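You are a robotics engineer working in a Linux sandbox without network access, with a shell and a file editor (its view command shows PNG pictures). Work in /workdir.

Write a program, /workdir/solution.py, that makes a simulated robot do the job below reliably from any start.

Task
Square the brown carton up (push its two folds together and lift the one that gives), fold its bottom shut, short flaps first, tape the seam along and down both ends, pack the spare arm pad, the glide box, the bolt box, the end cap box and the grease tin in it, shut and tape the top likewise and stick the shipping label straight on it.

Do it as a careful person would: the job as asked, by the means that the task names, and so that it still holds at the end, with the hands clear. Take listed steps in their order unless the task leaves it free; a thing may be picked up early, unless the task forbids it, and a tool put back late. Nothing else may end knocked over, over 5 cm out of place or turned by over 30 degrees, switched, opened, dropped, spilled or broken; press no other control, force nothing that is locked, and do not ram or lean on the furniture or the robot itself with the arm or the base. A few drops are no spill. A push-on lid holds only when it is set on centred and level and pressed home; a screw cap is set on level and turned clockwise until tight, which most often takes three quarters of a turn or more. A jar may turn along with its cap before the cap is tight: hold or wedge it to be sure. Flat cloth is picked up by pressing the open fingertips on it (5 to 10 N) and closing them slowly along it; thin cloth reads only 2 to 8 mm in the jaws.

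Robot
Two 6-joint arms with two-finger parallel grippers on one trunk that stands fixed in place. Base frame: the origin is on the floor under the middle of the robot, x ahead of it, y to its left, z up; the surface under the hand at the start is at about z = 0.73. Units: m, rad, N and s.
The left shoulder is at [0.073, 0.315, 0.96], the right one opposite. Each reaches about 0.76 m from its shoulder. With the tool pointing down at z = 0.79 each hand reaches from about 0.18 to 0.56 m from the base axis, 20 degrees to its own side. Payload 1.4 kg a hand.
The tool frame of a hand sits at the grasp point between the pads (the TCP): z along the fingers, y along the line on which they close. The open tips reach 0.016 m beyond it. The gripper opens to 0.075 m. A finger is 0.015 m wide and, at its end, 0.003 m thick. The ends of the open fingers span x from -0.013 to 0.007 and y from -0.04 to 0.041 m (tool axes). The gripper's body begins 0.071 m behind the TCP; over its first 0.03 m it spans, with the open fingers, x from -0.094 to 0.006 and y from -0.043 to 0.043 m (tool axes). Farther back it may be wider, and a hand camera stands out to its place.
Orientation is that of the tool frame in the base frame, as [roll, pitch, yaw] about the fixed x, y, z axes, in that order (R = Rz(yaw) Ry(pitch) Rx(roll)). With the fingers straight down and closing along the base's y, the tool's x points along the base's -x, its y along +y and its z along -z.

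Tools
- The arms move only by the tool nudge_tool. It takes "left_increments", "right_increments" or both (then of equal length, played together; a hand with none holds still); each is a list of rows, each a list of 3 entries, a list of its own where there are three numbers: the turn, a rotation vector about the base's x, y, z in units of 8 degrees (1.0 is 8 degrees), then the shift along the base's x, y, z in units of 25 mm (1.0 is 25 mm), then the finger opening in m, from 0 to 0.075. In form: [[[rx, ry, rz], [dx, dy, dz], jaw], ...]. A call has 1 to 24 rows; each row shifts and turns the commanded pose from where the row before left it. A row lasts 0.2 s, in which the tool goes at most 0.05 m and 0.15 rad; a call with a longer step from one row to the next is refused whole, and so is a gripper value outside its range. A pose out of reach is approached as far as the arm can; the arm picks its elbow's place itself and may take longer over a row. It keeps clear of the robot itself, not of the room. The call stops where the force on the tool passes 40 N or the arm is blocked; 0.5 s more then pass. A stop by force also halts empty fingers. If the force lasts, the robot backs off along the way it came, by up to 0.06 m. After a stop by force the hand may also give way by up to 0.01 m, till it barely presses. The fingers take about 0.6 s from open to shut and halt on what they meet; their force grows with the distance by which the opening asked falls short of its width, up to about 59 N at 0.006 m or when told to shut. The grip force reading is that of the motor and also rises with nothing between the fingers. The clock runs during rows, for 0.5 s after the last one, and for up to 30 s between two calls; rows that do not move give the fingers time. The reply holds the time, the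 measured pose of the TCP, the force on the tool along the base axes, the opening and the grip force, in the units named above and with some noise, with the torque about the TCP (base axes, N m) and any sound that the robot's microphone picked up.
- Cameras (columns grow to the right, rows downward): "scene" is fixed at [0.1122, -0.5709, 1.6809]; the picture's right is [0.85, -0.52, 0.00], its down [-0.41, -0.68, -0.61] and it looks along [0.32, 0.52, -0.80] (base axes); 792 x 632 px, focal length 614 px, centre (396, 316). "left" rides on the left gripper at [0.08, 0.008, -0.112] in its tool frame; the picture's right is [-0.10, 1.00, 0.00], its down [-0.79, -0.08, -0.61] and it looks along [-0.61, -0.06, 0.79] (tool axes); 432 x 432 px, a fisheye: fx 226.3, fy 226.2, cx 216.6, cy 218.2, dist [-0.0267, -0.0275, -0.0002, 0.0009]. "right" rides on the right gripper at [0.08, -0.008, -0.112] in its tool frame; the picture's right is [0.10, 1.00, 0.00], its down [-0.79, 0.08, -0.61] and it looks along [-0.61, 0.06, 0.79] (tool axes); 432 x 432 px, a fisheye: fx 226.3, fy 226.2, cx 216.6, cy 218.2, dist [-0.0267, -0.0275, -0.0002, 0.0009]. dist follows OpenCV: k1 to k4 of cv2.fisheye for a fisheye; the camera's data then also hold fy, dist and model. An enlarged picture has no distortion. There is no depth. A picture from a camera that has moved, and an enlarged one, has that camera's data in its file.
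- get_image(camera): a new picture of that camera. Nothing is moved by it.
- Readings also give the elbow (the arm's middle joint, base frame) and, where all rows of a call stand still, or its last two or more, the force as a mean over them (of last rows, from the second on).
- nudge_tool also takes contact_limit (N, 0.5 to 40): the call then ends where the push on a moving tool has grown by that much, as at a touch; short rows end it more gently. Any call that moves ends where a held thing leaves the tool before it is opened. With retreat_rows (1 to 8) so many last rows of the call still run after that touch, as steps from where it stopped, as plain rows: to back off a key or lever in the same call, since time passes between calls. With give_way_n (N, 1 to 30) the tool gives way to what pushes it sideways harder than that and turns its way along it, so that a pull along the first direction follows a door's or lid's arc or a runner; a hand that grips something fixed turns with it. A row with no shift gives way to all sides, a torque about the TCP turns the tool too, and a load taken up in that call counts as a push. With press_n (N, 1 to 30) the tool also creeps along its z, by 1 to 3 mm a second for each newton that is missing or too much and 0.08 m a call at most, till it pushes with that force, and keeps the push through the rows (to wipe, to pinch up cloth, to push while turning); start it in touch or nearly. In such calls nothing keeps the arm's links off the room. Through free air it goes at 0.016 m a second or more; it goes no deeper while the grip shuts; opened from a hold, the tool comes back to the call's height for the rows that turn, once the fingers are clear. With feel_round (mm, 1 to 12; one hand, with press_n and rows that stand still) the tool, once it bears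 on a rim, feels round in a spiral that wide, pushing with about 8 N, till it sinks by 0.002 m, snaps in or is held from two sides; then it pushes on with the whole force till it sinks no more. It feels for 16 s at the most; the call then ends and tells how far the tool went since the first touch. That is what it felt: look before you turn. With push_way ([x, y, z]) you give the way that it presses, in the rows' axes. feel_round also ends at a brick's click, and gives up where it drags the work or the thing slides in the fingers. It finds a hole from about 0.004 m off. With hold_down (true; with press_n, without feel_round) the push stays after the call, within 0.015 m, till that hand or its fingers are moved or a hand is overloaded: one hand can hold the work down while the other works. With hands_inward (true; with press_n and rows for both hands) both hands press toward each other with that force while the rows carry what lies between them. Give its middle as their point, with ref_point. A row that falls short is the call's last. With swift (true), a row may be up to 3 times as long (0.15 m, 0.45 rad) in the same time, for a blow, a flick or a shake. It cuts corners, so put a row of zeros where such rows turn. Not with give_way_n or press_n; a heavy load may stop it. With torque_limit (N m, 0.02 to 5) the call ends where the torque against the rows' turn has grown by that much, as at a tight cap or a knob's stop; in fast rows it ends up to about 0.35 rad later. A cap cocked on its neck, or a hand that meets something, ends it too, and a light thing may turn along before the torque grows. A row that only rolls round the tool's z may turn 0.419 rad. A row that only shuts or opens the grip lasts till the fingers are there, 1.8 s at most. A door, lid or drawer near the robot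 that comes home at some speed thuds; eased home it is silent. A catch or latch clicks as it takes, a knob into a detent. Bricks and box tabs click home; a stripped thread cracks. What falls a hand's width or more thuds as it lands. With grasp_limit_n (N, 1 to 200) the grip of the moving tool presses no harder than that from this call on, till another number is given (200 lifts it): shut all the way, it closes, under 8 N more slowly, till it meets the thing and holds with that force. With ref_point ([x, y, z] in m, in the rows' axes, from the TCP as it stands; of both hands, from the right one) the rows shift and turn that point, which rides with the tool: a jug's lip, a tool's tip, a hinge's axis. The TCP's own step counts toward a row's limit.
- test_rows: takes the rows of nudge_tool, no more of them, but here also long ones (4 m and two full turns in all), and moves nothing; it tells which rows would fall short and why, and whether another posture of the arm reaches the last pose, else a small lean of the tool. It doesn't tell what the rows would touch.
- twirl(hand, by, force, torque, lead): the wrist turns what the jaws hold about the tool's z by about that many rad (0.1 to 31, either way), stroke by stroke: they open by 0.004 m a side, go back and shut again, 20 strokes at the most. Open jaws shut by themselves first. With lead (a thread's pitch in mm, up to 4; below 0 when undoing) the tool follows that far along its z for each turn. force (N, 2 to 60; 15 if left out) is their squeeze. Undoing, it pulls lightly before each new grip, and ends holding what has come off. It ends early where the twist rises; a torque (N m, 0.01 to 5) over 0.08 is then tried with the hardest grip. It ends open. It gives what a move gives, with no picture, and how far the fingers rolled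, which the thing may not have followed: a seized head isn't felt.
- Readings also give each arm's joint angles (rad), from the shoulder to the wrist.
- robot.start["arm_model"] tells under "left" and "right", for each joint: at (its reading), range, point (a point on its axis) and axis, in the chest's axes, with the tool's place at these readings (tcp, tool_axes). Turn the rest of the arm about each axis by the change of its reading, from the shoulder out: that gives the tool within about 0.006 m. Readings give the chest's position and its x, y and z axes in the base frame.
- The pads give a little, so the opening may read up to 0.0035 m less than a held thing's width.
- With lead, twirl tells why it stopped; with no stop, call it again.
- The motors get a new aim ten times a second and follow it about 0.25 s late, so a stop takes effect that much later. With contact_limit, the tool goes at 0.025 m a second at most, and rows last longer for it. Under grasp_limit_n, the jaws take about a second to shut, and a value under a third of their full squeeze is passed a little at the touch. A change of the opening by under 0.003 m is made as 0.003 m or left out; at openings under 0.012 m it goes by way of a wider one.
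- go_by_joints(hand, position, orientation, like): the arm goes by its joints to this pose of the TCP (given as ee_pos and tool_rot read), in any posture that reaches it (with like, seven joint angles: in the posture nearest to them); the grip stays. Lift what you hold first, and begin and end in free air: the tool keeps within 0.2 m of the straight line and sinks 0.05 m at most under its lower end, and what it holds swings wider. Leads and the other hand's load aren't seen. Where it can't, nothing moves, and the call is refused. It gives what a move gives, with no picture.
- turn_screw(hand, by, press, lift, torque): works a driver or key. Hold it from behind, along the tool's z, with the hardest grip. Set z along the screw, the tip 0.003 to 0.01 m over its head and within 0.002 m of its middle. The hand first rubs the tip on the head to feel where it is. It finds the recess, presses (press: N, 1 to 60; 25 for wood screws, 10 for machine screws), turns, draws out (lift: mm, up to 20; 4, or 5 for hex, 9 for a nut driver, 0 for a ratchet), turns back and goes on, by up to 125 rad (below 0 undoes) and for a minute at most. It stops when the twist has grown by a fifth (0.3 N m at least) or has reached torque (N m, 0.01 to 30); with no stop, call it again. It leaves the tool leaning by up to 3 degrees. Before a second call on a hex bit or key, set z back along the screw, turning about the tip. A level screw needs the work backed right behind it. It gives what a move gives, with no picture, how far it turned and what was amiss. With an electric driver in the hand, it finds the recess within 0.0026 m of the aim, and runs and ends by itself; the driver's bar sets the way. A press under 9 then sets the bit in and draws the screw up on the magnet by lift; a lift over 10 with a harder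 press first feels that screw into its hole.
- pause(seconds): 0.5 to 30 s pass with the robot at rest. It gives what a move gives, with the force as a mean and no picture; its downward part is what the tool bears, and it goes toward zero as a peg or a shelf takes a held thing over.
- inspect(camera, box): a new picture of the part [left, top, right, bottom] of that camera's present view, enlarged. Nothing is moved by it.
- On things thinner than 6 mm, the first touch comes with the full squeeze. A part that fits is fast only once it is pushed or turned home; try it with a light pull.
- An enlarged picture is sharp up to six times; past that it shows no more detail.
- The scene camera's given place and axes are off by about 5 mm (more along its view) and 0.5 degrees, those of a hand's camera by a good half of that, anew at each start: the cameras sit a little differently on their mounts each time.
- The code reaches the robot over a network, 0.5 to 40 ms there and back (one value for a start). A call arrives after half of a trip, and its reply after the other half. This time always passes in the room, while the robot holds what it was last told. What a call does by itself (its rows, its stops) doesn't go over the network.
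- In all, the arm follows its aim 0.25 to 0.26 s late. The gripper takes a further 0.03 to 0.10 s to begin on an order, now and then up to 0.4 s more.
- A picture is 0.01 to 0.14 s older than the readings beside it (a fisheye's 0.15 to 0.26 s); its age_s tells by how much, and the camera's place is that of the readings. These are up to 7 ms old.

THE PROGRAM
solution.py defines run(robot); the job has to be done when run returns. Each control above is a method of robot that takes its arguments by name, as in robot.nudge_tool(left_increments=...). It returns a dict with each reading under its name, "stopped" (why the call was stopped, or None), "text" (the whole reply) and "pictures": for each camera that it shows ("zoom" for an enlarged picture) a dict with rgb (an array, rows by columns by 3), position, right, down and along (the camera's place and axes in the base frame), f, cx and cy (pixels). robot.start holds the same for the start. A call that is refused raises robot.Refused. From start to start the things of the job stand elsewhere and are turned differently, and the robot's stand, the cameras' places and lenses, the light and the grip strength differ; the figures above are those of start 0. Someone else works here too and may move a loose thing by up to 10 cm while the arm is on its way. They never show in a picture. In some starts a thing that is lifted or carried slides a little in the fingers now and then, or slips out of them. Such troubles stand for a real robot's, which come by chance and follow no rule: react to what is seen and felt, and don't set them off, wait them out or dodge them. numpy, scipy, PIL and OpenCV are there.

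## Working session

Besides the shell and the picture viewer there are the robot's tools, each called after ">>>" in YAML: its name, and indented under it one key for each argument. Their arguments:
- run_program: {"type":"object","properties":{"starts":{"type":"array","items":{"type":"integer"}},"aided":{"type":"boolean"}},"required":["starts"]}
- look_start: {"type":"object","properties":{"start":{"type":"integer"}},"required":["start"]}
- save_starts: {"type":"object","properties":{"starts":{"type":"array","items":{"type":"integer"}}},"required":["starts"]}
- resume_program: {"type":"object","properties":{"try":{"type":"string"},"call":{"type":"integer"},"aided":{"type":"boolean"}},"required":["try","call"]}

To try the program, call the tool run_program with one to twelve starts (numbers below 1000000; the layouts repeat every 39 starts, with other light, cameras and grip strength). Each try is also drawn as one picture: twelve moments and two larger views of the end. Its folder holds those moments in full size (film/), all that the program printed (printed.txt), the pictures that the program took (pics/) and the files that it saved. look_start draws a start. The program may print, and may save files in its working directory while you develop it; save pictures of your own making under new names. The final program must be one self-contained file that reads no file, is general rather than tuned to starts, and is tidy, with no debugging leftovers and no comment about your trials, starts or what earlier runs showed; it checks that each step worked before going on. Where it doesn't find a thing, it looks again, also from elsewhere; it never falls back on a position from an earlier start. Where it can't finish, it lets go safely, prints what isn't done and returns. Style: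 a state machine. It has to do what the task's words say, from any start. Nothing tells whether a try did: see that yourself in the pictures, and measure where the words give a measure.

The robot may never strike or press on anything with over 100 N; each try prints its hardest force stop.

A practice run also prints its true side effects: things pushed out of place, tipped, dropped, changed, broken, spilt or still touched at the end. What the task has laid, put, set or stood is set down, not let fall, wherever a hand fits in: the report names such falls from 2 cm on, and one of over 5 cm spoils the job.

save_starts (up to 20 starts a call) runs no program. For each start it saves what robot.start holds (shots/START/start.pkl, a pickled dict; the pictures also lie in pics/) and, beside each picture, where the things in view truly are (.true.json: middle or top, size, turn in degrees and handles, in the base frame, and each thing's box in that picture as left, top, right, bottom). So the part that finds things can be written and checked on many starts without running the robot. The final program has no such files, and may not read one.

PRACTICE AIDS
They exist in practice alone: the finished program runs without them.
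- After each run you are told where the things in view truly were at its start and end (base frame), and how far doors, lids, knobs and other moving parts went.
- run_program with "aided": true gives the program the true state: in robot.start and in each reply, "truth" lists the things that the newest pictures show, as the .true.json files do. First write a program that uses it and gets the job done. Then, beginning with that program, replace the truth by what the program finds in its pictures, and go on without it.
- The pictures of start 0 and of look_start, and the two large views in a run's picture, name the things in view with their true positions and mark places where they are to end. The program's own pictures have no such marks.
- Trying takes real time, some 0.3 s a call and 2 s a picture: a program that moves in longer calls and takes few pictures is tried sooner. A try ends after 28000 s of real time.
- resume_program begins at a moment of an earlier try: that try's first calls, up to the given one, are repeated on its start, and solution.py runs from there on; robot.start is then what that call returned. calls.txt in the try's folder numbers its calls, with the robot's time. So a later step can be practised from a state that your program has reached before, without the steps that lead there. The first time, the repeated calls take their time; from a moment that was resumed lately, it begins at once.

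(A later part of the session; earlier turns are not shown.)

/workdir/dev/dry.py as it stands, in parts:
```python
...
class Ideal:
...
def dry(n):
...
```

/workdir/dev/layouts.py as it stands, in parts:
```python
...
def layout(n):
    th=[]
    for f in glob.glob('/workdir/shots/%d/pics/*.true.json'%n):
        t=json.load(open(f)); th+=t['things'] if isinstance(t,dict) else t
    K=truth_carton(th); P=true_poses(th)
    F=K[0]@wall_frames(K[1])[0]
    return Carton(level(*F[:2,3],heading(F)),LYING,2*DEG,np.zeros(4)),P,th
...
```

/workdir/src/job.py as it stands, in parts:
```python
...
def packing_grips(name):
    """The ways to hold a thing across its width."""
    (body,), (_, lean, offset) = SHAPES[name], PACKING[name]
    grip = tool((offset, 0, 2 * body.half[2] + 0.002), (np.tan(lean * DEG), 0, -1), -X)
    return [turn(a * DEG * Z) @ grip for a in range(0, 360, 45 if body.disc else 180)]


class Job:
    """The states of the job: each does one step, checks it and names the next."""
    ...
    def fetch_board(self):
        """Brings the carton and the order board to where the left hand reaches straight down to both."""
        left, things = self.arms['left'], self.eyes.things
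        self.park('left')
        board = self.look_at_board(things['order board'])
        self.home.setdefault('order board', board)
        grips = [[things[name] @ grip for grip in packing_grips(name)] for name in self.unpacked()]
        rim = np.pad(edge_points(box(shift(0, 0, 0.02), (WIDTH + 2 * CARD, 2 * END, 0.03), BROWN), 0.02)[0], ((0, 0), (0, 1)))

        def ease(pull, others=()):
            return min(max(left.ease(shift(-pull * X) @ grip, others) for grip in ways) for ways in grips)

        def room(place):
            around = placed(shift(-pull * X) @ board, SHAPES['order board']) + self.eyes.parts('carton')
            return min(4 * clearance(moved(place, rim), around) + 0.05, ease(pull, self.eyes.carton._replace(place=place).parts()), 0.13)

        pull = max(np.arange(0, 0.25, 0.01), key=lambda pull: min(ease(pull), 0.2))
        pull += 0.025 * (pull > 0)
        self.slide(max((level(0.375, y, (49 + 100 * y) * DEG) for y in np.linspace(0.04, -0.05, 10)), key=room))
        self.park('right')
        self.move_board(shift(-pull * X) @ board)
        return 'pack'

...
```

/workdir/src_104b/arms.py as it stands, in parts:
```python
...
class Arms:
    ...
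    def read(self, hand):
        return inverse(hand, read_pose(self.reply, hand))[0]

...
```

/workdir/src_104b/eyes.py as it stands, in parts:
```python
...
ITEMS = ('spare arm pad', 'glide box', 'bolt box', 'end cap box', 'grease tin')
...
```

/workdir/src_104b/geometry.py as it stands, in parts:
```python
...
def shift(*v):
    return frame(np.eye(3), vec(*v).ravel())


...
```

```bash
cd /workdir && cat dev/dd; cat dev/df; sed -n 1,80p dev/dry.py 2>/dev/null | head -120
```

```text
#!/bin/bash
export OMP_NUM_THREADS=1 OPENBLAS_NUM_THREADS=1; cd /workdir
echo ${@:-0 1 2 3 4 5 6 7 8 9 10 11 12 13 14 15 16 17 18 19} | tr ' ' '\n' | xargs -P2 -I{} sh -c 'python3 dev/dry.py {} > /tmp/dry_{}.txt 2>&1'
for n in ${@:-0 1 2 3 4 5 6 7 8 9 10 11 12 13 14 15 16 17 18 19}; do grep -v calls /tmp/dry_$n.txt | uniq; done
#!/bin/bash
for n in ${@:-0 1 2 3 4 5 6 7 8 9 10 11 12 13 14 15 16 17 18 19}; do grep -v calls /tmp/dry_$n.txt; done | sed -E 's/;? ?around r -0.002@[0-9]+ packing//; s/;? ?way [lr] -?0.00[0-3]@[0-9]+//g; s/;? ?trunk [lr] 0.0[2-9][0-9]@[0-9]+//g; s/;? ?mast r 0.00[2-9]@[0-9]+//;s/;? ?reach l -?0.0[0-3][0-9]@[0-9]+ \+3//' | awk 'NF>2' | uniq | cut -c1-170
"""dry run of job states on a saved layout with a perfect fake robot and perfect eyes; reports reach margins and clearances"""
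exec(open('/workdir/dev/layouts.py').read().split("if __name__")[0])
class Ideal:
    class Refused(Exception): pass
    def __init__(s,n): s.start=start_of(n); s.calls=0; s.rows=0; s.width=0.003
    def reply(s):
        r={'stopped':None,'text':''}
        for h in HANDS:
            a=s.arms[h]; T=forward(h,a.angles(a.goal)[0])[0]
            r[h+'_ee_pos']=T[:3,3]; r[h+'_tool_rot']=Rotation.from_matrix(T[:3,:3]).as_euler('xyz'); r[h+'_opening']=max(a.jaw,s.width); r['heard']='rip'; r[h+'_joint angles']=0
        return r
    def nudge_tool(s,**k): s.calls+=1; s.rows+=len(next(iter(k.values()))); return s.reply()
    def pause(s,**k): return s.reply()
    go_by_joints=pause
def fine(jaw):
    zs=np.linspace(0.016,-0.07,12); far=np.interp(-zs,-FINGER[:,0],FINGER[:,1]); th=np.interp(-zs,-FINGER[:,0],FINGER[:,2])
    return np.array([(x,sd*(jaw/2+k*t),z,0) for z,f,t in zip(zs,far,th) for x in np.linspace(f,0.006,4) for sd in(-1,1) for k in(0,1)])
LEAFLETS=pickle.load(open('/workdir/dev/leaflets.pkl','rb')); LEAFLETS.update({0:level(.669,.03,3*DEG),7:level(.661,-.024,8*DEG),10:level(.745,-.155,13*DEG),13:level(.718,-.153,-6*DEG),16:level(.722,-.073,0),11:level(.745,-.12,2*DEG),18:level(.69,-.105,7*DEG)})
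def dry(n):
    C,P,th=layout(n); r=Ideal(n); j=Job(r); r.arms=j.arms; j.eyes.things=dict(P); j.eyes.carton=C
    j.eyes.look=lambda *c:[]; j.eyes.overlook=lambda *a:[]; j.eyes.first_look=j.eyes.find_small_things=j.eyes.find_leaflet=lambda *v:0; j.eyes.leaflet=placed(LEAFLETS[n],LEAFLET); j.eyes.adjust=lambda s,p,*a:(p,0.3); j.eyes.calibrate=lambda *a:1
    def find(views,guesses=None,*a,**k):
        if guesses: j.eyes.carton=guesses[{'squeeze':1,'square_up':2,'fold_long':1}.get(j.state,0)]
        return j.eyes.carton
    j.eyes.tape_on_top=lambda v:False; j.eyes.find_carton=find; j.eyes.find_held=j.eyes.sight_fingertips=lambda *a:1; j.eyes.find_long_flap=lambda i,v:j.eyes.carton.flaps[i]
    def findthing(name,views,*a,**k): r.width=HANDLING.get(name,[[0.003]])[0][0]; return j.eyes.things[name]
    j.eyes.find=findthing
    board=j.look_at_board; j.look_at_board=lambda g: board(blend(j.eyes.things['order board'],g,1/0.8))
    for k in('order board','packing board','gun','feeder','label'):
        if k in P: j.eyes.things[k]=slid(P[k],(0,0,-np.pi*np.round(heading(P[k])/np.pi)))
    play=j.arms.play; j.worst={}; j.tag=''
    def watch(paths,jaws=None,*a,**k):
        A=j.arms; n=max(map(len,paths.values())); line=sys._getframe(1)
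        while 'job.py' not in line.f_code.co_filename or line.f_code.co_name in('travel','park','go_to_carton'): line=line.f_back
        around=j.eyes.parts('carton',*[x.held.name for x in A.arm.values() if x.held],*j.ignore,*{'take':[line.f_locals.get('name')],'hover':[line.f_locals.get('name')],'put':[line.f_locals.get('name')]+(['packing board'] if line.f_locals.get('name')=='gun' else []),'move_gun':['gun'],'pack':list(j.eyes.load)+[line.f_locals.get('name')],'label':['label'],'press_label':['label']}.get(line.f_code.co_name,[]),*(['order board']+list(ITEMS) if j.state.endswith('board') and line.f_code.co_name in('haul','drag') else []))
        for i in range(n):
            T={h:paths[h][min(i,len(paths[h])-1)] if h in paths else A[h].goal for h in HANDS}; q={h:A[h].angles(T[h]) for h in HANDS}
            jw={h:np.atleast_1d((jaws or {}).get(h,A[h].jaw)) for h in HANDS}; jw={h:v[min(i,len(v)-1)] for h,v in jw.items()}
            B={h:A[h].balls(q[h][0],jw[h]) for h in HANDS}; w={}; pts={}
            for h in HANDS:
                w['reach '+h[0]]=q[h][1]; pts[h]=np.vstack([B[h][UPPER_BALLS:ARM_BALLS+len(PALM)],moved(T[h],fine(jw[h])),B[h][ARM_BALLS+len(PALM)+2*len(FINGER_BALLS):]]); w['around '+h[0]]=clearance(pts[h],around); w['leaflet '+h[0]]=clearance(B[h][UPPER_BALLS:],j.eyes.leaflet); w['trunk '+h[0]]=clearance(B[h][UPPER_BALLS:],TRUNK[:1]); w['mast '+h[0]]=clearance(B[h][UPPER_BALLS:],TRUNK[1:])
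                w['table '+h[0]]=clearance(B[h][UPPER_BALLS:ARM_BALLS+len(PALM)],FIXED[2:3]); w['self '+h[0]]=ball_gap(B[h][:UPPER_BALLS],B[h][ARM_BALLS:])
            if j.state=='pack' and not A['left'].held and line.f_code.co_name in('take','hover'): w['carton l']=clearance(pts['left'],j.eyes.carton.parts())-0.01
            if sys._getframe(1).f_code.co_name=='follow' and i>1 and j.state not in('survey',):
                for h in paths: w['way '+h[0]]=clearance(B[h][UPPER_BALLS:],j.eyes.carton.parts())-0.006
            w['arms']=ball_gap(B['left'],B['right'])
            for key,v in w.items():
                if v<j.worst.get(key,(9,))[0]:
                    why=''; h={'l':'left','r':'right'}.get(key[-1])
                    if 'reach' in key: d=np.r_[q[h][0]-JOINT_LOW,JOINT_HIGH-q[h][0]]; why=' %s%d'%('-+'[d.argmin()//6],d.argmin()%6) if d.min()<v+1e-6 else ' far'
                    if 'around' in key and v<0.004: b=pts[h]; near=min((k for k in j.eyes.things if any(p.pose is not None and np.allclose(p.pose,placed(j.eyes.things[k],SHAPES[k])[0].pose) for p in around)),key=lambda k:clearance(b,placed(j.eyes.things[k],SHAPES[k]))); why=' '+near[:7]
                    j.worst[key]=(v,line.f_lineno,why)
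        return play(paths,jaws,*a,**k)
    j.arms.play=watch; j.ignore=()
    return j
def report(j,n,state):
    bad={k:v for k,v in j.worst.items() if v[0]<(0.04 if 'reach' in k else 0.03 if 'trunk' in k else 0.004)}; j.worst={}
    if bad: print(n,state,'; '.join('%s %.3f@%d%s'%(k,*v) for k,v in bad.items()))
def go(n,stop=None):
    j=dry(n); st='survey'
    while st and st!=stop:
        j.state=st
        try: nxt=getattr(j,st)()
        except Trouble as t:
            import traceback; print(n,st,'TROUBLE',t,[f.lineno for f in traceback.extract_tb(t.__traceback__) if 'job.py' in f.filename]); return j
        report(j,n,st); st=nxt
        if j.state=='centre' and os.environ.get('V'): print(n,'tube',j.eyes.carton.place[:2,3])
        if j.state=='fetch_board' and os.environ.get('V'): print(n,'fetch_board',j.eyes.carton.place[:2,3],j.eyes.things['order board'][:2,3])
    return j
if __name__=='__main__' and len(sys.argv)>1:
    for n in sys.argv[1:]: j=go(int(n)); print(n,'calls',j.arms.robot.calls,'rows',j.arms.robot.rows)
```

```bash
cd /workdir && cat dev/t14.py; ls runs | tail -20
```

```text
exec(open('/workdir/dev/lab.py').read())
def note(tag,met=None,**k): METS.append(np.round(met,2))
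def state_at(f):
  R=os.path.dirname(f)+'/'; n=int(R.split('start')[1][:-1]); d=pickle.load(open(f,'rb')); st=d['state']
  j=Job(Fake(n if os.path.exists("/workdir/shots/%d"%n) else n%39 if n%39<28 else 0)); E=j.eyes; E.__dict__.update(st['eyes']); E.carton=Carton(*st['carton'])
  for h in HANDS: j.arms[h].__dict__.update(st['arms'][h]); j.arms[h].held=st['held'][h] and Held(*st['held'][h])
  js=[(g,json.load(open(g))) for g in sorted(glob.glob(R+'pics/*.json')) if 'true' not in g]; V=[]
  cs=[int(l.split()[0]) for l in open(R+'calls.txt') if l.split()[0].isdigit() and l.split()[3] in('get_image','inspect')]; ns=sorted(int(os.path.basename(g).split('_')[0]) for g,_ in js); PICNO=dict(zip(cs[::-1],ns[::-1]))
  for cam,call,meta,reply in d['views']:
    g=min(js,key=lambda g:1e-7*abs(int(os.path.basename(g[0]).split('_')[0])-PICNO.get(call,0))+np.abs(np.subtract(g[1]['position'],meta['position'])).sum()+abs(g[1]['f']-meta['f'])+abs(g[1]['cx']-meta['cx'])+abs(g[1]['age_s']-meta['age_s']))[0]
    rgb=cv2.imread(g[:-5]+'.png')[:,:,::-1]; j.arms.reply=dict(reply); V.append(E.view_of(cam,dict(meta,rgb=rgb))); V[-1].rgb=rgb
  return j,V,st
if __name__=='__main__':
 for f in sorted(glob.glob('/workdir/runs/0[67][1689]*/n*_carton.pkl'))[int(sys.argv[1])::2]:
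  st=pickle.load(open(f,'rb'))['state']; c=Carton(*st['carton'])
  if c.stance!=ON_FLAPS or c.flaps[1]<1 or len(pickle.load(open(f,'rb'))['views'])<3 or st['held']['right']: continue
  j,V,st=state_at(f); METS=[]; t=time.time(); long=c.flaps[0]>0.15 or c.flaps[2]>0.15
  if long: j.eyes.carton=c._replace(flaps=vec(50,90,50,90)*DEG)
  a=j.eyes.find_flaps(V,[0,2] if long else [1,3],(10,30,50) if long else (10,50,90))
  print(f[14:-11],'LS'[1-long],(j.eyes.carton.flaps/DEG).round(),'true',[round(st['box'][2].get((w,-1),-99)) for w in WALLS],*METS,'%.1fs'%(time.time()-t),flush=True)
098_start95
098_start96
100_start96
101_start20
101_start21
101_start22
101_start23
101_start24
101_start25
101_start26
101_start27
103_start20
104_start43
104_start44
104_start46
104_start47
104_start50
104_start53
104_start54
104_start56
```

```bash
cd /workdir && cat > dev/t21.py <<'EOF'
import sys
__name__='x'
exec(open('/workdir/dev/dry.py').read())
for n in range(28):
    try: C,P,th=layout(n)
    except Exception as e: continue
    r=Ideal(n); j=Job(r); left=j.arms['left']
    grips=[[P[name]@g for g in packing_grips(name)] for name in ITEMS]
    def ease(pull): return min(max(left.ease(shift(-pull*X)@g) for g in ways) for ways in grips)
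    ps=np.arange(0,0.25,0.01); e=np.array([ease(p) for p in ps])
    print(n,'board',P['order board'][:2,3].round(3),'old',ps[np.minimum(e,0.13).argmax()].round(2),'c16',ps[np.minimum(e,0.16).argmax()].round(2),'new',ps[np.minimum(e,0.2).argmax()].round(2),'max %.2f'%e.max(),'xmax %.3f'%max(P[k][0,3] for k in ITEMS), e[:14].round(2))
EOF
python3 dev/build.py >/dev/null; python3 dev/t21.py
```

```text
0 board [0.485 0.376] old 0.06 c16 0.07 new 0.07 max 0.48 xmax 0.601 [-0.82 -0.81 -0.61 -0.41 -0.22 -0.03  0.15  0.33  0.48  0.44  0.4   0.36  0.32  0.28]
1 board [0.59  0.338] old 0.16 c16 0.16 new 0.17 max 0.50 xmax 0.712 [-2.23 -2.   -1.78 -1.56 -1.34 -1.13 -0.92 -0.78 -0.78 -0.78 -0.77 -0.77 -0.61 -0.41]
2 board [0.668 0.291] old 0.18 c16 0.18 new 0.19 max 0.38 xmax 0.763 [-3.82 -3.57 -3.32 -3.07 -2.83 -2.59 -2.35 -2.12 -1.89 -1.67 -1.45 -1.23 -1.02 -0.81]
3 board [0.56  0.335] old 0.08 c16 0.08 new 0.08 max 0.37 xmax 0.655 [-1.3  -1.09 -0.88 -0.67 -0.47 -0.27 -0.07  0.12  0.31  0.37  0.33  0.29  0.25  0.21]
4 board [0.496 0.302] old 0.01 c16 0.01 new 0.01 max 0.38 xmax 0.591 [ 0.03  0.21  0.38  0.34  0.3   0.26  0.22  0.18  0.14  0.1   0.06  0.02 -0.02 -0.06]
5 board [0.615 0.318] old 0.18 c16 0.18 new 0.19 max 0.52 xmax 0.730 [-3.05 -2.81 -2.57 -2.33 -2.1  -1.87 -1.65 -1.43 -1.22 -1.   -0.95 -0.95 -0.94 -0.79]
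6 board [0.506 0.444] old 0.04 c16 0.04 new 0.04 max 0.31 xmax 0.600 [-0.45 -0.25 -0.06  0.12  0.31  0.3   0.26  0.22  0.18  0.14  0.1   0.06  0.02 -0.02]
7 board [0.415 0.27 ] old 0.0 c16 0.0 new 0.0 max 0.14 xmax 0.510 [ 0.14  0.1   0.06  0.02 -0.02 -0.06 -0.1  -0.14 -0.17 -0.17 -0.17 -0.17 -0.17 -0.17]
8 board [0.548 0.282] old 0.06 c16 0.06 new 0.07 max 0.38 xmax 0.643 [-1.02 -0.81 -0.6  -0.4  -0.2  -0.01  0.18  0.37  0.38  0.34  0.3   0.26  0.22  0.18]
9 board [0.609 0.4  ] old 0.14 c16 0.14 new 0.14 max 0.37 xmax 0.703 [-2.61 -2.37 -2.15 -1.92 -1.7  -1.48 -1.27 -1.06 -0.85 -0.65 -0.45 -0.25 -0.06  0.13]
10 board [0.507 0.248] old 0.02 c16 0.03 new 0.03 max 0.34 xmax 0.599 [-0.22 -0.03  0.16  0.34  0.33  0.29  0.25  0.21  0.17  0.13  0.09  0.05  0.01 -0.03]
11 board [0.47  0.242] old 0.0 c16 0.0 new 0.0 max 0.36 xmax 0.564 [ 0.36  0.32  0.28  0.24  0.2   0.16  0.12  0.08  0.04 -0.   -0.04 -0.08 -0.12 -0.16]
12 board [0.429 0.242] old 0.0 c16 0.0 new 0.0 max 0.19 xmax 0.523 [ 0.19  0.15  0.11  0.07  0.03 -0.01 -0.05 -0.09 -0.13 -0.17 -0.17 -0.17 -0.17 -0.17]
13 board [0.517 0.287] old 0.08 c16 0.08 new 0.08 max 0.52 xmax 0.634 [-1.05 -1.05 -0.9  -0.7  -0.49 -0.29 -0.1   0.09  0.28  0.46  0.52  0.48  0.44  0.4 ]
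14 board [0.503 0.354] old 0.08 c16 0.08 new 0.08 max 0.47 xmax 0.624 [-0.79 -0.79 -0.79 -0.73 -0.53 -0.33 -0.14  0.05  0.24  0.42  0.47  0.43  0.39  0.35]
15 board [0.541 0.469] old 0.08 c16 0.08 new 0.08 max 0.29 xmax 0.636 [-1.25 -1.05 -0.84 -0.65 -0.45 -0.26 -0.07  0.11  0.29  0.27  0.23  0.19  0.15  0.11]
16 board [0.633 0.276] old 0.15 c16 0.15 new 0.15 max 0.36 xmax 0.727 [-2.94 -2.7  -2.47 -2.23 -2.01 -1.78 -1.56 -1.34 -1.13 -0.92 -0.71 -0.51 -0.31 -0.11]
17 board [0.502 0.378] old 0.02 c16 0.02 new 0.03 max 0.37 xmax 0.597 [-0.2  -0.01  0.18  0.37  0.35  0.31  0.27  0.23  0.19  0.15  0.11  0.07  0.03 -0.01]
18 board [0.462 0.277] old 0.0 c16 0.0 new 0.0 max 0.32 xmax 0.556 [ 0.32  0.28  0.24  0.2   0.16  0.12  0.08  0.04 -0.   -0.04 -0.08 -0.12 -0.16 -0.17]
19 board [0.487 0.447] old 0.01 c16 0.02 new 0.02 max 0.32 xmax 0.581 [-0.05  0.14  0.32  0.29  0.25  0.21  0.17  0.13  0.09  0.05  0.01 -0.03 -0.07 -0.11]
20 board [0.458 0.385] old 0.04 c16 0.04 new 0.04 max 0.45 xmax 0.578 [-0.53 -0.33 -0.14  0.05  0.23  0.41  0.45  0.41  0.37  0.33  0.29  0.25  0.21  0.17]
21 board [0.532 0.434] old 0.07 c16 0.07 new 0.07 max 0.36 xmax 0.625 [-1.08 -0.87 -0.67 -0.48 -0.29 -0.1   0.09  0.27  0.36  0.32  0.28  0.24  0.2   0.16]
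22 board [0.511 0.375] old 0.02 c16 0.03 new 0.03 max 0.35 xmax 0.604 [-0.24 -0.04  0.15  0.34  0.35  0.31  0.27  0.23  0.19  0.15  0.11  0.07  0.03 -0.01]
23 board [0.513 0.442] old 0.05 c16 0.05 new 0.05 max 0.32 xmax 0.607 [-0.67 -0.47 -0.28 -0.09  0.1   0.28  0.32  0.28  0.24  0.2   0.16  0.12  0.08  0.04]
24 board [0.479 0.372] old 0.0 c16 0.0 new 0.0 max 0.41 xmax 0.572 [ 0.22  0.41  0.4   0.36  0.32  0.28  0.24  0.2   0.16  0.12  0.08  0.04 -0.   -0.04]
25 board [0.609 0.355] old 0.18 c16 0.19 new 0.19 max 0.50 xmax 0.729 [-2.76 -2.52 -2.29 -2.06 -1.83 -1.61 -1.39 -1.18 -0.97 -0.81 -0.81 -0.81 -0.8  -0.8 ]
26 board [0.521 0.38 ] old 0.1 c16 0.1 new 0.11 max 0.47 xmax 0.645 [-0.83 -0.66 -0.66 -0.65 -0.65 -0.64 -0.58 -0.38 -0.19  0.    0.19  0.37  0.47  0.43]
27 board [0.554 0.344] old 0.07 c16 0.07 new 0.07 max 0.39 xmax 0.649 [-1.18 -0.97 -0.76 -0.56 -0.36 -0.16  0.03  0.22  0.39  0.35  0.31  0.27  0.23  0.19]
```

```bash
cd /workdir && sed -i 's/key=lambda pull: min(ease(pull), 0.2))/key=lambda pull: min(ease(pull), 0.3))/' src/job.py && python3 dev/build.py >/dev/null; time dev/dd 1 2 3 5 7 12 15 19 >/dev/null; dev/df 1 2 3 5 7 12 15 19
```

```text
1 turn_carton reach r -0.064@295 +3
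1 draw_label around r -0.000@851 label
1 lay_label around l -0.000@895 label; around r 0.003@895 label; arms -0.022@891
2 squeeze around l -0.005@422 end cap; around r -0.001@393 packing
2 square_up around l -0.004@393 end cap
2 draw_label around r -0.000@851 label
2 lay_label around l -0.000@895 label; around r 0.003@895 label; arms -0.022@891
3 draw_label around r -0.000@851 label
3 lay_label around l -0.000@895 label; around r 0.003@895 label; arms -0.022@891
5 draw_label around r -0.000@851 label
5 lay_label around l -0.000@895 label; around r 0.003@895 label; arms -0.022@891
7 survey; around r 0.003@340 gun
7 stand_up; trunk r 0.018@502
7 draw_label around r -0.000@851 label
7 lay_label around l -0.000@895 label; around r 0.003@895 label; arms -0.022@891
12 survey; around r 0.003@340 gun
12 squeeze around l -0.000@422 order b; around r -0.003@409 packing
12 square_up around l -0.000@393 order b
12 draw_label around r -0.000@851 label
12 lay_label around l -0.000@895 label; around r 0.003@895 label; arms -0.022@891
15 draw_label around r -0.000@851 label
15 lay_label around l -0.000@895 label; around r 0.003@895 label; arms -0.022@891
19 squeeze around r -0.005@393 gun
19 draw_label around r -0.000@851 label
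19 lay_label around l -0.000@895 label; around r 0.003@895 label; arms -0.022@891
real	1m13.735s
user	2m24.838s
sys	0m0.518s
```

>>> run_program:
  starts: [132,121,125,59,61,63,64,66]
  aided: true

```text
start 132: the program ran to its end; ended at 1131 s after 834 calls; force stops 0; side effects: none; picture: runs/105_start132/film.png
truly, at the start (base frame, m): brown carton middle [0.492, 0.171, 0.732], turned -86.0 degrees; spare arm pad middle [0.636, 0.457, 0.754], turned -97.0 degrees; brown carton inside top [0.448, 0.167, 0.818], turned -86.0 degrees; glide box middle [0.432, 0.523, 0.761], turned -97.0 degrees; bolt box middle [0.527, 0.516, 0.757], turned -97.0 degrees; end cap box middle [0.42, 0.429, 0.759], turned -7.0 degrees; grease tin middle [0.525, 0.42, 0.757], turned -97.0 degrees; shipping label middle [0.586, -0.362, 0.817], turned -89.0 degrees; brown carton back bottom flap middle [0.412, -0.006, 0.742], turned to 0.0 degrees (shut 90.0, open 0.0); brown carton front bottom flap middle [0.399, 0.164, 0.732], turned to 0.0 degrees (shut 90.0, open 0.0); brown carton left bottom flap middle [0.4, 0.199, 0.739], turned to 0.0 degrees (shut 90.0, open 0.0); brown carton back wall middle [0.505, 0.001, 0.742], turned to 178.0 degrees (shut 90.0, open 0.0); brown carton left wall middle [0.49, 0.206, 0.739], turned to 2.0 degrees (shut 90.0, open 0.0); brown carton back top flap middle [0.599, 0.009, 0.742], turned to 0.0 degrees (shut 90.0, open 0.0); teal work t-shirt middle [0.527, 0.772, 0.774], its own corners (two of the hem, then the upper outer ends) [[0.433, 0.764, 0.734], [0.538, 0.792, 0.732], [0.447, 0.644, 0.742], [0.458, 0.832, 0.731]], the middle of its top edge [0.638, 0.74, 0.734], 12% lying open; brown carton front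 top flap middle [0.586, 0.178, 0.732], turned to 0.0 degrees (shut 90.0, open 0.0)
truly, at the end (base frame, m): brown carton middle [0.492, -0.045, 0.782], turned -168.0 degrees; shipping label middle [0.487, -0.01, 0.835], turned -80.0 degrees; order board middle [0.527, 0.468, 0.736], turned -98.0 degrees; label feeder middle [0.612, -0.361, 0.779], turned -89.0 degrees; packing board middle [0.57, -0.292, 0.736], turned -89.0 degrees; brown carton back wall middle [0.452, 0.124, 0.782], turned to 91.4 degrees (shut 90.0, open 0.0); brown carton back top flap middle [0.461, 0.081, 0.833], turned to 90.3 degrees (shut 90.0, open 0.0); red tape gun middle [0.564, -0.208, 0.771], turned 1.0 degrees; brown carton right top flap middle [0.395, 0.024, 0.827], turned to 92.7 degrees (shut 90.0, open 0.0)
truly, parts that move: brown carton back bottom flap turns from 90 (shut) to 0 (open) degrees: 0 at the start, -1.5 to 90.4 on the way, 90 at the end; brown carton front bottom flap turns from 90 (shut) to 0 (open) degrees: 0 at the start, -1.9 to 90.4 on the way, 90 at the end; brown carton left bottom flap turns from 90 (shut) to 0 (open) degrees: 0 at the start, -1.8 to 152.6 on the way, 89.7 at the end; brown carton back wall turns from 90 (shut) to 0 (open) degrees: 178 at the start, 45 to 178 on the way, 91.4 at the end; brown carton left wall turns from 90 (shut) to 0 (open) degrees: 2 at the start, 2 to 135 on the way, 88.6 at the end; brown carton back top flap turns from 90 (shut) to 0 (open) degrees: 0 at the start, -1.7 to 90.4 on the way, 90.3 at the end; brown carton front top flap turns from 90 (shut) to 0 (open) degrees: 0 at the start, -1.5 to 90.4 on the way, 90.3 at the end; brown carton left top flap turns from 90 (shut) to 0 (open) degrees: 0 at the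 start, 0 to 141.2 on the way, 90 at the end
The job is done.

start 121: the program ran to its end; ended at 1156 s after 829 calls; force stops 0; side effects: none; picture: runs/105_start121/film.png
truly, at the start (base frame, m): brown carton middle [0.451, 0.027, 0.732], turned -106.0 degrees; spare arm pad middle [0.591, 0.296, 0.754], turned -94.0 degrees; brown carton inside top [0.408, 0.04, 0.818], turned -106.0 degrees; glide box middle [0.384, 0.35, 0.761], turned -94.0 degrees; bolt box middle [0.479, 0.349, 0.757], turned -94.0 degrees; end cap box middle [0.377, 0.256, 0.759], turned -4.0 degrees; grease tin middle [0.483, 0.253, 0.757], turned -94.0 degrees; shipping label middle [0.543, -0.512, 0.817], turned -85.0 degrees; brown carton back bottom flap middle [0.314, -0.11, 0.742], turned to 0.0 degrees (shut 90.0, open 0.0); brown carton right bottom flap middle [0.308, -0.145, 0.735], turned to -0.0 degrees (shut 90.0, open 0.0); brown carton back wall middle [0.404, -0.136, 0.742], turned to 178.0 degrees (shut 90.0, open 0.0); brown carton right wall middle [0.394, -0.17, 0.735], turned to 2.0 degrees (shut 90.0, open 0.0); order board middle [0.496, 0.302, 0.736], turned -94.0 degrees; brown carton front bottom flap middle [0.361, 0.053, 0.732], turned to 0.0 degrees (shut 90.0, open 0.0); brown carton left bottom flap middle [0.375, 0.086, 0.739], turned to 0.0 degrees (shut 90.0, open 0.0); brown carton back top flap middle [0.494, -0.162, 0.742], turned to 0.0 degrees (shut 90.0, open 0.0)
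truly, at the end (base frame, m): brown carton middle [0.486, -0.137, 0.782], turned -176.0 degrees; shipping label middle [0.48, -0.095, 0.835], turned -86.0 degrees; red tape gun middle [0.507, -0.36, 0.771], turned 6.0 degrees; packing board middle [0.522, -0.444, 0.736], turned -85.0 degrees; order board middle [0.496, 0.302, 0.736], turned -95.0 degrees; label feeder middle [0.569, -0.51, 0.779], turned -85.0 degrees; teal work t-shirt middle [0.477, 0.622, 0.774], its own corners (two of the hem, then the upper outer ends) [[0.383, 0.614, 0.734], [0.488, 0.642, 0.732], [0.397, 0.494, 0.742], [0.408, 0.682, 0.731]], the middle of its top edge [0.588, 0.59, 0.734], 12% lying open; brown carton front top flap middle [0.483, -0.094, 0.833], turned to 90.2 degrees (shut 90.0, open 0.0); brown carton right top flap middle [0.399, -0.055, 0.826], turned to 93.5 degrees (shut 90.0, open 0.0); brown carton right wall middle [0.356, -0.059, 0.782], turned to 87.7 degrees (shut 90.0, open 0.0)
truly, parts that move: brown carton back bottom flap turns from 90 (shut) to 0 (open) degrees: 0 at the start, -1.4 to 90.4 on the way, 90 at the end; brown carton right bottom flap turns from 90 (shut) to 0 (open) degrees: -0 at the start, -0.4 to 151.8 on the way, 89.7 at the end; brown carton back wall turns from 90 (shut) to 0 (open) degrees: 178 at the start, 45 to 178 on the way, 92.3 at the end; brown carton right wall turns from 90 (shut) to 0 (open) degrees: 2 at the start, 2 to 135 on the way, 87.7 at the end; brown carton front bottom flap turns from 90 (shut) to 0 (open) degrees: 0 at the start, -1.1 to 90.4 on the way, 90 at the end; brown carton left bottom flap turns from 90 (shut) to 0 (open) degrees: 0 at the start, -1.1 to 153.8 on the way, 89.7 at the end; brown carton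 back top flap turns from 90 (shut) to 0 (open) degrees: 0 at the start, -2.9 to 90.4 on the way, 90.3 at the end; brown carton right top flap turns from 90 (shut) to 0 (open) degrees: -0 at the start, -0 to 153.9 on the way, 93.5 at the end
The job is done.

start 125: the program ran to its end; ended at 1133 s after 822 calls; force stops 0; side effects: none; picture: runs/105_start125/film.png
truly, at the start (base frame, m): spare arm pad middle [0.643, 0.29, 0.754], turned -86.0 degrees; brown carton inside top [0.43, 0.021, 0.818], turned -93.0 degrees; glide box middle [0.43, 0.313, 0.761], turned -86.0 degrees; bolt box middle [0.525, 0.326, 0.757], turned -86.0 degrees; end cap box middle [0.438, 0.219, 0.759], turned 4.0 degrees; grease tin middle [0.542, 0.232, 0.757], turned -86.0 degrees; shipping label middle [0.552, -0.511, 0.817], turned -99.0 degrees; brown carton back bottom flap middle [0.371, -0.146, 0.742], turned to 0.0 degrees (shut 90.0, open 0.0); brown carton front bottom flap middle [0.381, 0.024, 0.732], turned to 0.0 degrees (shut 90.0, open 0.0); brown carton left bottom flap middle [0.387, 0.058, 0.739], turned to 0.0 degrees (shut 90.0, open 0.0); brown carton right bottom flap middle [0.373, -0.181, 0.735], turned to -0.0 degrees (shut 90.0, open 0.0); brown carton back wall middle [0.465, -0.151, 0.742], turned to 178.0 degrees (shut 90.0, open 0.0); brown carton left wall middle [0.477, 0.053, 0.739], turned to 2.0 degrees (shut 90.0, open 0.0); brown carton right wall middle [0.463, -0.187, 0.735], turned to 2.0 degrees (shut 90.0, open 0.0); brown carton back top flap middle [0.559, -0.157, 0.742], turned to 0.0 degrees (shut 90.0, open 0.0); brown carton front top flap middle [0.569, 0.013, 0.732], turned to 0.0 degrees (shut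 90.0, open 0.0)
truly, at the end (base frame, m): brown carton middle [0.493, -0.14, 0.782], turned -176.0 degrees; shipping label middle [0.487, -0.096, 0.835], turned -86.0 degrees; packing board middle [0.548, -0.439, 0.736], turned -99.0 degrees; label feeder middle [0.578, -0.515, 0.779], turned -99.0 degrees; red tape gun middle [0.558, -0.356, 0.771], turned -10.0 degrees; teal work t-shirt middle [0.527, 0.623, 0.774], its own corners (two of the hem, then the upper outer ends) [[0.433, 0.614, 0.734], [0.537, 0.642, 0.732], [0.446, 0.494, 0.742], [0.458, 0.682, 0.731]], the middle of its top edge [0.637, 0.59, 0.734], 12% lying open; order board middle [0.542, 0.281, 0.736], turned -87.0 degrees; brown carton front top flap middle [0.49, -0.097, 0.833], turned to 90.3 degrees (shut 90.0, open 0.0); brown carton right top flap middle [0.407, -0.058, 0.827], turned to 93.3 degrees (shut 90.0, open 0.0); brown carton right wall middle [0.364, -0.061, 0.782], turned to 88.6 degrees (shut 90.0, open 0.0)
truly, parts that move: brown carton back bottom flap turns from 90 (shut) to 0 (open) degrees: 0 at the start, -2.7 to 90.3 on the way, 90 at the end; brown carton front bottom flap turns from 90 (shut) to 0 (open) degrees: 0 at the start, -2.7 to 90.4 on the way, 90 at the end; brown carton left bottom flap turns from 90 (shut) to 0 (open) degrees: 0 at the start, 0 to 154.1 on the way, 89.7 at the end; brown carton right bottom flap turns from 90 (shut) to 0 (open) degrees: -0 at the start, -1.1 to 149.8 on the way, 89.7 at the end; brown carton back wall turns from 90 (shut) to 0 (open) degrees: 178 at the start, 45 to 178 on the way, 91.4 at the end; brown carton left wall turns from 90 (shut) to 0 (open) degrees: 2 at the start, 2 to 135 on the way, 88.6 at the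 end; brown carton right wall turns from 90 (shut) to 0 (open) degrees: 2 at the start, 2 to 135 on the way, 88.6 at the end; brown carton back top flap turns from 90 (shut) to 0 (open) degrees: 0 at the start, -1.1 to 90.4 on the way, 90.3 at the end
The job is done.

start 59: the program ran to its end; ended at 1124 s after 841 calls; force stops 0; side effects: none; picture: runs/105_start59/film.png
truly, at the start (base frame, m): brown carton middle [0.416, 0.093, 0.732], turned -68.0 degrees; spare arm pad middle [0.364, 0.395, 0.754], turned 84.0 degrees; brown carton inside top [0.374, 0.076, 0.818], turned -68.0 degrees; glide box middle [0.568, 0.333, 0.761], turned 84.0 degrees; bolt box middle [0.473, 0.338, 0.757], turned 84.0 degrees; end cap box middle [0.578, 0.427, 0.759], turned 174.0 degrees; grease tin middle [0.474, 0.433, 0.757], turned 84.0 degrees; shipping label middle [0.49, -0.464, 0.817], turned -87.0 degrees; red tape gun middle [0.461, -0.31, 0.771], turned 3.0 degrees; packing board middle [0.472, -0.395, 0.736], turned -87.0 degrees; label feeder middle [0.516, -0.463, 0.779], turned -87.0 degrees; order board middle [0.458, 0.385, 0.736], turned 84.0 degrees; brown carton left wall middle [0.402, 0.126, 0.739], turned to 2.0 degrees (shut 90.0, open 0.0); brown carton left top flap middle [0.486, 0.16, 0.739], turned to 0.0 degrees (shut 90.0, open 0.0); brown carton left bottom flap middle [0.319, 0.092, 0.739], turned to 0.0 degrees (shut 90.0, open 0.0); brown carton right bottom flap middle [0.41, -0.131, 0.735], turned to -0.0 degrees (shut 90.0, open 0.0)
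truly, at the end (base frame, m): brown carton middle [0.492, -0.07, 0.782], turned -171.0 degrees; shipping label middle [0.48, -0.032, 0.835], turned -82.0 degrees; label feeder middle [0.516, -0.463, 0.779], turned -87.0 degrees; order board middle [0.458, 0.387, 0.736], turned 83.0 degrees; red tape gun middle [0.462, -0.309, 0.771], turned 3.0 degrees; packing board middle [0.472, -0.395, 0.736], turned -87.0 degrees; teal work t-shirt middle [0.427, 0.672, 0.774], its own corners (two of the hem, then the upper outer ends) [[0.333, 0.664, 0.734], [0.438, 0.692, 0.732], [0.347, 0.544, 0.742], [0.358, 0.732, 0.731]], the middle of its top edge [0.538, 0.64, 0.734], 12% lying open; brown carton back wall middle [0.461, 0.101, 0.782], turned to 91.3 degrees (shut 90.0, open 0.0); brown carton back top flap middle [0.468, 0.058, 0.833], turned to 90.3 degrees (shut 90.0, open 0.0)
truly, parts that move: brown carton left wall turns from 90 (shut) to 0 (open) degrees: 2 at the start, 2 to 96 on the way, 88.7 at the end; brown carton left top flap turns from 90 (shut) to 0 (open) degrees: 0 at the start, 0 to 141.1 on the way, 90.4 at the end; brown carton left bottom flap turns from 90 (shut) to 0 (open) degrees: 0 at the start, -0.8 to 153.9 on the way, 89.7 at the end; brown carton right bottom flap turns from 90 (shut) to 0 (open) degrees: -0 at the start, -0.8 to 147.5 on the way, 89.7 at the end; brown carton back bottom flap turns from 90 (shut) to 0 (open) degrees: 0 at the start, -1.1 to 90.3 on the way, 90 at the end; brown carton front top flap turns from 90 (shut) to 0 (open) degrees: 0 at the start, -2.7 to 90.4 on the way, 90.3 at the end; brown carton back wall turns from 90 (shut) to 0 (open) degrees: 178 at the start, 45 to 178 on the way, 91.3 at the end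; brown carton front bottom flap turns from 90 (shut) to 0 (open) degrees: 0 at the start, -0.7 to 90.4 on the way, 90 at the end
The job is done.

start 61: the program ran to its end; ended at 1225 s after 895 calls; force stops 0; side effects: none; picture: runs/105_start61/film.png
truly, at the start (base frame, m): spare arm pad middle [0.604, 0.356, 0.754], turned -102.0 degrees; brown carton inside top [0.402, 0.1, 0.818], turned -88.0 degrees; glide box middle [0.407, 0.438, 0.761], turned -102.0 degrees; bolt box middle [0.501, 0.423, 0.757], turned -102.0 degrees; end cap box middle [0.388, 0.344, 0.759], turned -12.0 degrees; grease tin middle [0.492, 0.328, 0.757], turned -102.0 degrees; shipping label middle [0.514, -0.461, 0.817], turned -98.0 degrees; brown carton back bottom flap middle [0.358, -0.071, 0.742], turned to 0.0 degrees (shut 90.0, open 0.0); brown carton front bottom flap middle [0.353, 0.099, 0.732], turned to 0.0 degrees (shut 90.0, open 0.0); brown carton right bottom flap middle [0.363, -0.106, 0.735], turned to -0.0 degrees (shut 90.0, open 0.0); brown carton left bottom flap middle [0.356, 0.134, 0.739], turned to 0.0 degrees (shut 90.0, open 0.0); brown carton back wall middle [0.452, -0.068, 0.742], turned to 178.0 degrees (shut 90.0, open 0.0); order board middle [0.511, 0.375, 0.736], turned -102.0 degrees; brown carton right wall middle [0.453, -0.104, 0.735], turned to 2.0 degrees (shut 90.0, open 0.0); brown carton left wall middle [0.446, 0.137, 0.739], turned to 2.0 degrees (shut 90.0, open 0.0); brown carton back top flap middle [0.546, -0.065, 0.742], turned to 0.0 degrees (shut 90.0, open 0.0)
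truly, at the end (base frame, m): brown carton middle [0.491, -0.071, 0.782], turned -171.0 degrees; shipping label middle [0.481, -0.028, 0.835], turned -83.0 degrees; label feeder middle [0.54, -0.465, 0.779], turned -98.0 degrees; packing board middle [0.509, -0.39, 0.736], turned -98.0 degrees; order board middle [0.512, 0.375, 0.736], turned -102.0 degrees; red tape gun middle [0.517, -0.304, 0.771], turned -7.0 degrees; teal work t-shirt middle [0.477, 0.672, 0.774], its own corners (two of the hem, then the upper outer ends) [[0.383, 0.664, 0.734], [0.488, 0.692, 0.732], [0.397, 0.544, 0.742], [0.408, 0.732, 0.731]], the middle of its top edge [0.588, 0.64, 0.734], 12% lying open; brown carton back wall middle [0.46, 0.1, 0.782], turned to 91.4 degrees (shut 90.0, open 0.0); brown carton back top flap middle [0.467, 0.057, 0.833], turned to 90.3 degrees (shut 90.0, open 0.0)
truly, parts that move: brown carton back bottom flap turns from 90 (shut) to 0 (open) degrees: 0 at the start, -2.4 to 90.3 on the way, 90 at the end; brown carton front bottom flap turns from 90 (shut) to 0 (open) degrees: 0 at the start, -1.9 to 90.4 on the way, 90 at the end; brown carton right bottom flap turns from 90 (shut) to 0 (open) degrees: -0 at the start, -0.7 to 146.6 on the way, 89.7 at the end; brown carton left bottom flap turns from 90 (shut) to 0 (open) degrees: 0 at the start, -1.2 to 154.6 on the way, 89.7 at the end; brown carton back wall turns from 90 (shut) to 0 (open) degrees: 178 at the start, 46.8 to 178 on the way, 91.4 at the end; brown carton right wall turns from 90 (shut) to 0 (open) degrees: 2 at the start, 2 to 133.2 on the way, 88.6 at the end; brown carton left wall turns from 90 (shut) to 0 (open) degrees: 2 at the start, 2 to 94.3 on the way, 88.6 at the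 end; brown carton back top flap turns from 90 (shut) to 0 (open) degrees: 0 at the start, -0.2 to 90.4 on the way, 90.3 at the end
tape: stopped in row 5 (right hand): the held thing left the tool; the commanded pose is now the measured one
The job is done.

start 63: the program ran to its end; ended at 1151 s after 834 calls; force stops 0; side effects: none; picture: runs/105_start63/film.png
truly, at the start (base frame, m): brown carton middle [0.419, 0.076, 0.732], turned -101.0 degrees; spare arm pad middle [0.572, 0.393, 0.754], turned -77.0 degrees; brown carton inside top [0.375, 0.084, 0.818], turned -101.0 degrees; glide box middle [0.358, 0.385, 0.761], turned -77.0 degrees; bolt box middle [0.449, 0.411, 0.757], turned -77.0 degrees; end cap box middle [0.379, 0.292, 0.759], turned 13.0 degrees; grease tin middle [0.481, 0.321, 0.757], turned -77.0 degrees; shipping label middle [0.511, -0.444, 0.817], turned -96.0 degrees; packing board middle [0.504, -0.372, 0.736], turned -96.0 degrees; label feeder middle [0.537, -0.447, 0.779], turned -96.0 degrees; red tape gun middle [0.507, -0.287, 0.771], turned -6.0 degrees; teal work t-shirt middle [0.477, 0.672, 0.774], its own corners (two of the hem, then the upper outer ends) [[0.383, 0.664, 0.734], [0.488, 0.692, 0.732], [0.397, 0.544, 0.742], [0.408, 0.732, 0.731]], the middle of its top edge [0.588, 0.64, 0.734], 12% lying open; brown carton right wall middle [0.381, -0.126, 0.735], turned to 2.0 degrees (shut 90.0, open 0.0); brown carton right bottom flap middle [0.293, -0.109, 0.735], turned to -0.0 degrees (shut 90.0, open 0.0); brown carton back wall middle [0.388, -0.091, 0.742], turned to 178.0 degrees (shut 90.0, open 0.0); brown carton back bottom flap middle [0.296, -0.074, 0.742], turned to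 0.0 degrees (shut 90.0, open 0.0)
truly, at the end (base frame, m): brown carton middle [0.493, -0.064, 0.782], turned -169.0 degrees; shipping label middle [0.488, -0.024, 0.835], turned -80.0 degrees; order board middle [0.482, 0.378, 0.736], turned -79.0 degrees; label feeder middle [0.537, -0.447, 0.779], turned -96.0 degrees; packing board middle [0.504, -0.372, 0.736], turned -96.0 degrees; red tape gun middle [0.51, -0.287, 0.771], turned -6.0 degrees; teal work t-shirt middle [0.477, 0.672, 0.774], its own corners (two of the hem, then the upper outer ends) [[0.383, 0.664, 0.734], [0.488, 0.692, 0.732], [0.397, 0.544, 0.742], [0.408, 0.732, 0.731]], the middle of its top edge [0.588, 0.64, 0.734], 12% lying open; brown carton back wall middle [0.456, 0.106, 0.782], turned to 91.4 degrees (shut 90.0, open 0.0); brown carton back top flap middle [0.464, 0.064, 0.833], turned to 90.2 degrees (shut 90.0, open 0.0)
truly, parts that move: brown carton right wall turns from 90 (shut) to 0 (open) degrees: 2 at the start, 2 to 135 on the way, 88.6 at the end; brown carton right bottom flap turns from 90 (shut) to 0 (open) degrees: -0 at the start, -0.3 to 146.9 on the way, 89.7 at the end; brown carton back wall turns from 90 (shut) to 0 (open) degrees: 178 at the start, 45 to 178 on the way, 91.4 at the end; brown carton back bottom flap turns from 90 (shut) to 0 (open) degrees: 0 at the start, -3.2 to 90.3 on the way, 90 at the end; brown carton left bottom flap turns from 90 (shut) to 0 (open) degrees: 0 at the start, -0.5 to 155.1 on the way, 89.7 at the end; brown carton left wall turns from 90 (shut) to 0 (open) degrees: 2 at the start, 2 to 135 on the way, 88.6 at the end; brown carton front bottom flap turns from 90 (shut) to 0 (open) degrees: 0 at the start, -5.5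 to 90.4 on the way, 90 at the end; brown carton back top flap turns from 90 (shut) to 0 (open) degrees: 0 at the start, -2.6 to 90.3 on the way, 90.2 at the end
The job is done.

start 64: the program ran to its end; ended at 1183 s after 874 calls; force stops 1, the hardest at 40 N; side effects: none; picture: runs/105_start64/film.png
truly, at the start (base frame, m): spare arm pad middle [0.515, 0.364, 0.754], turned 85.0 degrees; brown carton inside top [0.448, 0.097, 0.818], turned -91.0 degrees; glide box middle [0.72, 0.304, 0.761], turned 85.0 degrees; bolt box middle [0.625, 0.308, 0.757], turned 85.0 degrees; end cap box middle [0.729, 0.399, 0.759], turned 175.0 degrees; grease tin middle [0.624, 0.404, 0.757], turned 85.0 degrees; shipping label middle [0.51, -0.457, 0.817], turned -98.0 degrees; brown carton back bottom flap middle [0.395, -0.072, 0.742], turned to 0.0 degrees (shut 90.0, open 0.0); brown carton right bottom flap middle [0.398, -0.107, 0.735], turned to -0.0 degrees (shut 90.0, open 0.0); brown carton front bottom flap middle [0.399, 0.098, 0.732], turned to 0.0 degrees (shut 90.0, open 0.0); brown carton left bottom flap middle [0.404, 0.133, 0.739], turned to 0.0 degrees (shut 90.0, open 0.0); brown carton back wall middle [0.489, -0.074, 0.742], turned to 178.0 degrees (shut 90.0, open 0.0); brown carton right wall middle [0.488, -0.109, 0.735], turned to 2.0 degrees (shut 90.0, open 0.0); brown carton left wall middle [0.493, 0.131, 0.739], turned to 2.0 degrees (shut 90.0, open 0.0); brown carton back top flap middle [0.582, -0.076, 0.742], turned to 0.0 degrees (shut 90.0, open 0.0); brown carton right top flap middle [0.578, -0.111, 0.735], turned to -0.0 degrees (shut 90.0, open 0.0)
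truly, at the end (base frame, m): brown carton middle [0.492, -0.073, 0.782], turned -170.0 degrees; shipping label middle [0.48, -0.036, 0.835], turned -80.0 degrees; label feeder middle [0.536, -0.46, 0.779], turned -98.0 degrees; packing board middle [0.505, -0.385, 0.736], turned -98.0 degrees; red tape gun middle [0.508, -0.298, 0.771], turned -7.0 degrees; teal work t-shirt middle [0.477, 0.672, 0.774], its own corners (two of the hem, then the upper outer ends) [[0.383, 0.664, 0.734], [0.488, 0.692, 0.732], [0.397, 0.544, 0.742], [0.408, 0.732, 0.731]], the middle of its top edge [0.588, 0.64, 0.734], 12% lying open; order board middle [0.593, 0.355, 0.736], turned 86.0 degrees; brown carton back wall middle [0.458, 0.098, 0.782], turned to 91.4 degrees (shut 90.0, open 0.0); brown carton back top flap middle [0.465, 0.055, 0.833], turned to 90.3 degrees (shut 90.0, open 0.0)
truly, parts that move: brown carton back bottom flap turns from 90 (shut) to 0 (open) degrees: 0 at the start, -1.1 to 90.4 on the way, 90 at the end; brown carton right bottom flap turns from 90 (shut) to 0 (open) degrees: -0 at the start, -0 to 153 on the way, 89.7 at the end; brown carton front bottom flap turns from 90 (shut) to 0 (open) degrees: 0 at the start, -1.1 to 90.4 on the way, 90 at the end; brown carton left bottom flap turns from 90 (shut) to 0 (open) degrees: 0 at the start, -1.3 to 154 on the way, 89.7 at the end; brown carton back wall turns from 90 (shut) to 0 (open) degrees: 178 at the start, 45 to 178 on the way, 91.4 at the end; brown carton right wall turns from 90 (shut) to 0 (open) degrees: 2 at the start, 2 to 135 on the way, 88.6 at the end; brown carton left wall turns from 90 (shut) to 0 (open) degrees: 2 at the start, 2 to 135 on the way, 88.6 at the end; brown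 carton back top flap turns from 90 (shut) to 0 (open) degrees: 0 at the start, -1 to 90.4 on the way, 90.3 at the end
squeeze: stopped in row 5 (right hand): the force on the tool passed its limit at 40 N (the readings are from after the stop); the commanded pose is now the measured one
The job is done.

start 66: the program ran to its end; ended at 1336 s after 977 calls; force stops 0; side effects: none; picture: runs/105_start66/film.png
truly, at the start (base frame, m): brown carton middle [0.336, 0.049, 0.732], turned -79.0 degrees; spare arm pad middle [0.649, 0.344, 0.754], turned -90.0 degrees; brown carton inside top [0.292, 0.041, 0.818], turned -79.0 degrees; glide box middle [0.439, 0.383, 0.761], turned -90.0 degrees; bolt box middle [0.534, 0.389, 0.757], turned -90.0 degrees; end cap box middle [0.439, 0.288, 0.759], turned 0.0 degrees; grease tin middle [0.544, 0.294, 0.757], turned -90.0 degrees; shipping label middle [0.48, -0.476, 0.817], turned -90.0 degrees; teal work t-shirt middle [0.427, 0.622, 0.774], its own corners (two of the hem, then the upper outer ends) [[0.333, 0.614, 0.734], [0.438, 0.642, 0.732], [0.347, 0.494, 0.742], [0.358, 0.682, 0.731]], the middle of its top edge [0.538, 0.59, 0.734], 12% lying open; brown carton front bottom flap middle [0.243, 0.032, 0.732], turned to 0.0 degrees (shut 90.0, open 0.0); brown carton left bottom flap middle [0.241, 0.067, 0.739], turned to 0.0 degrees (shut 90.0, open 0.0); brown carton back bottom flap middle [0.274, -0.135, 0.742], turned to 0.0 degrees (shut 90.0, open 0.0); brown carton left wall middle [0.329, 0.083, 0.739], turned to 2.0 degrees (shut 90.0, open 0.0); brown carton back wall middle [0.367, -0.118, 0.742], turned to 178.0 degrees (shut 90.0, open 0.0); brown carton front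 top flap middle [0.428, 0.066, 0.732], turned to 0.0 degrees (shut 90.0, open 0.0); brown carton left top flap middle [0.418, 0.1, 0.739], turned to 0.0 degrees (shut 90.0, open 0.0)
truly, at the end (base frame, m): brown carton middle [0.487, -0.099, 0.782], turned -176.0 degrees; shipping label middle [0.483, -0.055, 0.835], turned -87.0 degrees; red tape gun middle [0.462, -0.322, 0.771], turned 0.0 degrees; label feeder middle [0.529, -0.473, 0.779], turned -93.0 degrees; packing board middle [0.49, -0.401, 0.736], turned -93.0 degrees; teal work t-shirt middle [0.427, 0.622, 0.774], its own corners (two of the hem, then the upper outer ends) [[0.333, 0.614, 0.734], [0.438, 0.642, 0.732], [0.347, 0.494, 0.742], [0.358, 0.682, 0.731]], the middle of its top edge [0.538, 0.59, 0.734], 12% lying open; order board middle [0.552, 0.346, 0.736], turned -91.0 degrees; brown carton front top flap middle [0.485, -0.056, 0.833], turned to 90.2 degrees (shut 90.0, open 0.0); brown carton back wall middle [0.472, 0.074, 0.782], turned to 91.5 degrees (shut 90.0, open 0.0); brown carton right top flap middle [0.401, -0.017, 0.827], turned to 92.7 degrees (shut 90.0, open 0.0)
truly, parts that move: brown carton front bottom flap turns from 90 (shut) to 0 (open) degrees: 0 at the start, -2 to 90.3 on the way, 90 at the end; brown carton left bottom flap turns from 90 (shut) to 0 (open) degrees: 0 at the start, -0.3 to 149.5 on the way, 89.7 at the end; brown carton back bottom flap turns from 90 (shut) to 0 (open) degrees: 0 at the start, -3.2 to 90.3 on the way, 90 at the end; brown carton left wall turns from 90 (shut) to 0 (open) degrees: 2 at the start, 2 to 94.5 on the way, 88.5 at the end; brown carton back wall turns from 90 (shut) to 0 (open) degrees: 178 at the start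, 46.1 to 178 on the way, 91.5 at the end; brown carton front top flap turns from 90 (shut) to 0 (open) degrees: 0 at the start, -2.1 to 90.4 on the way, 90.2 at the end; brown carton left top flap turns from 90 (shut) to 0 (open) degrees: 0 at the start, 0 to 141.2 on the way, 90 at the end; brown carton right bottom flap turns from 90 (shut) to 0 (open) degrees: -0 at the start, -0.4 to 145.9 on the way, 89.7 at the end
tape: the tape didn't stick all the way
The job is done.
```

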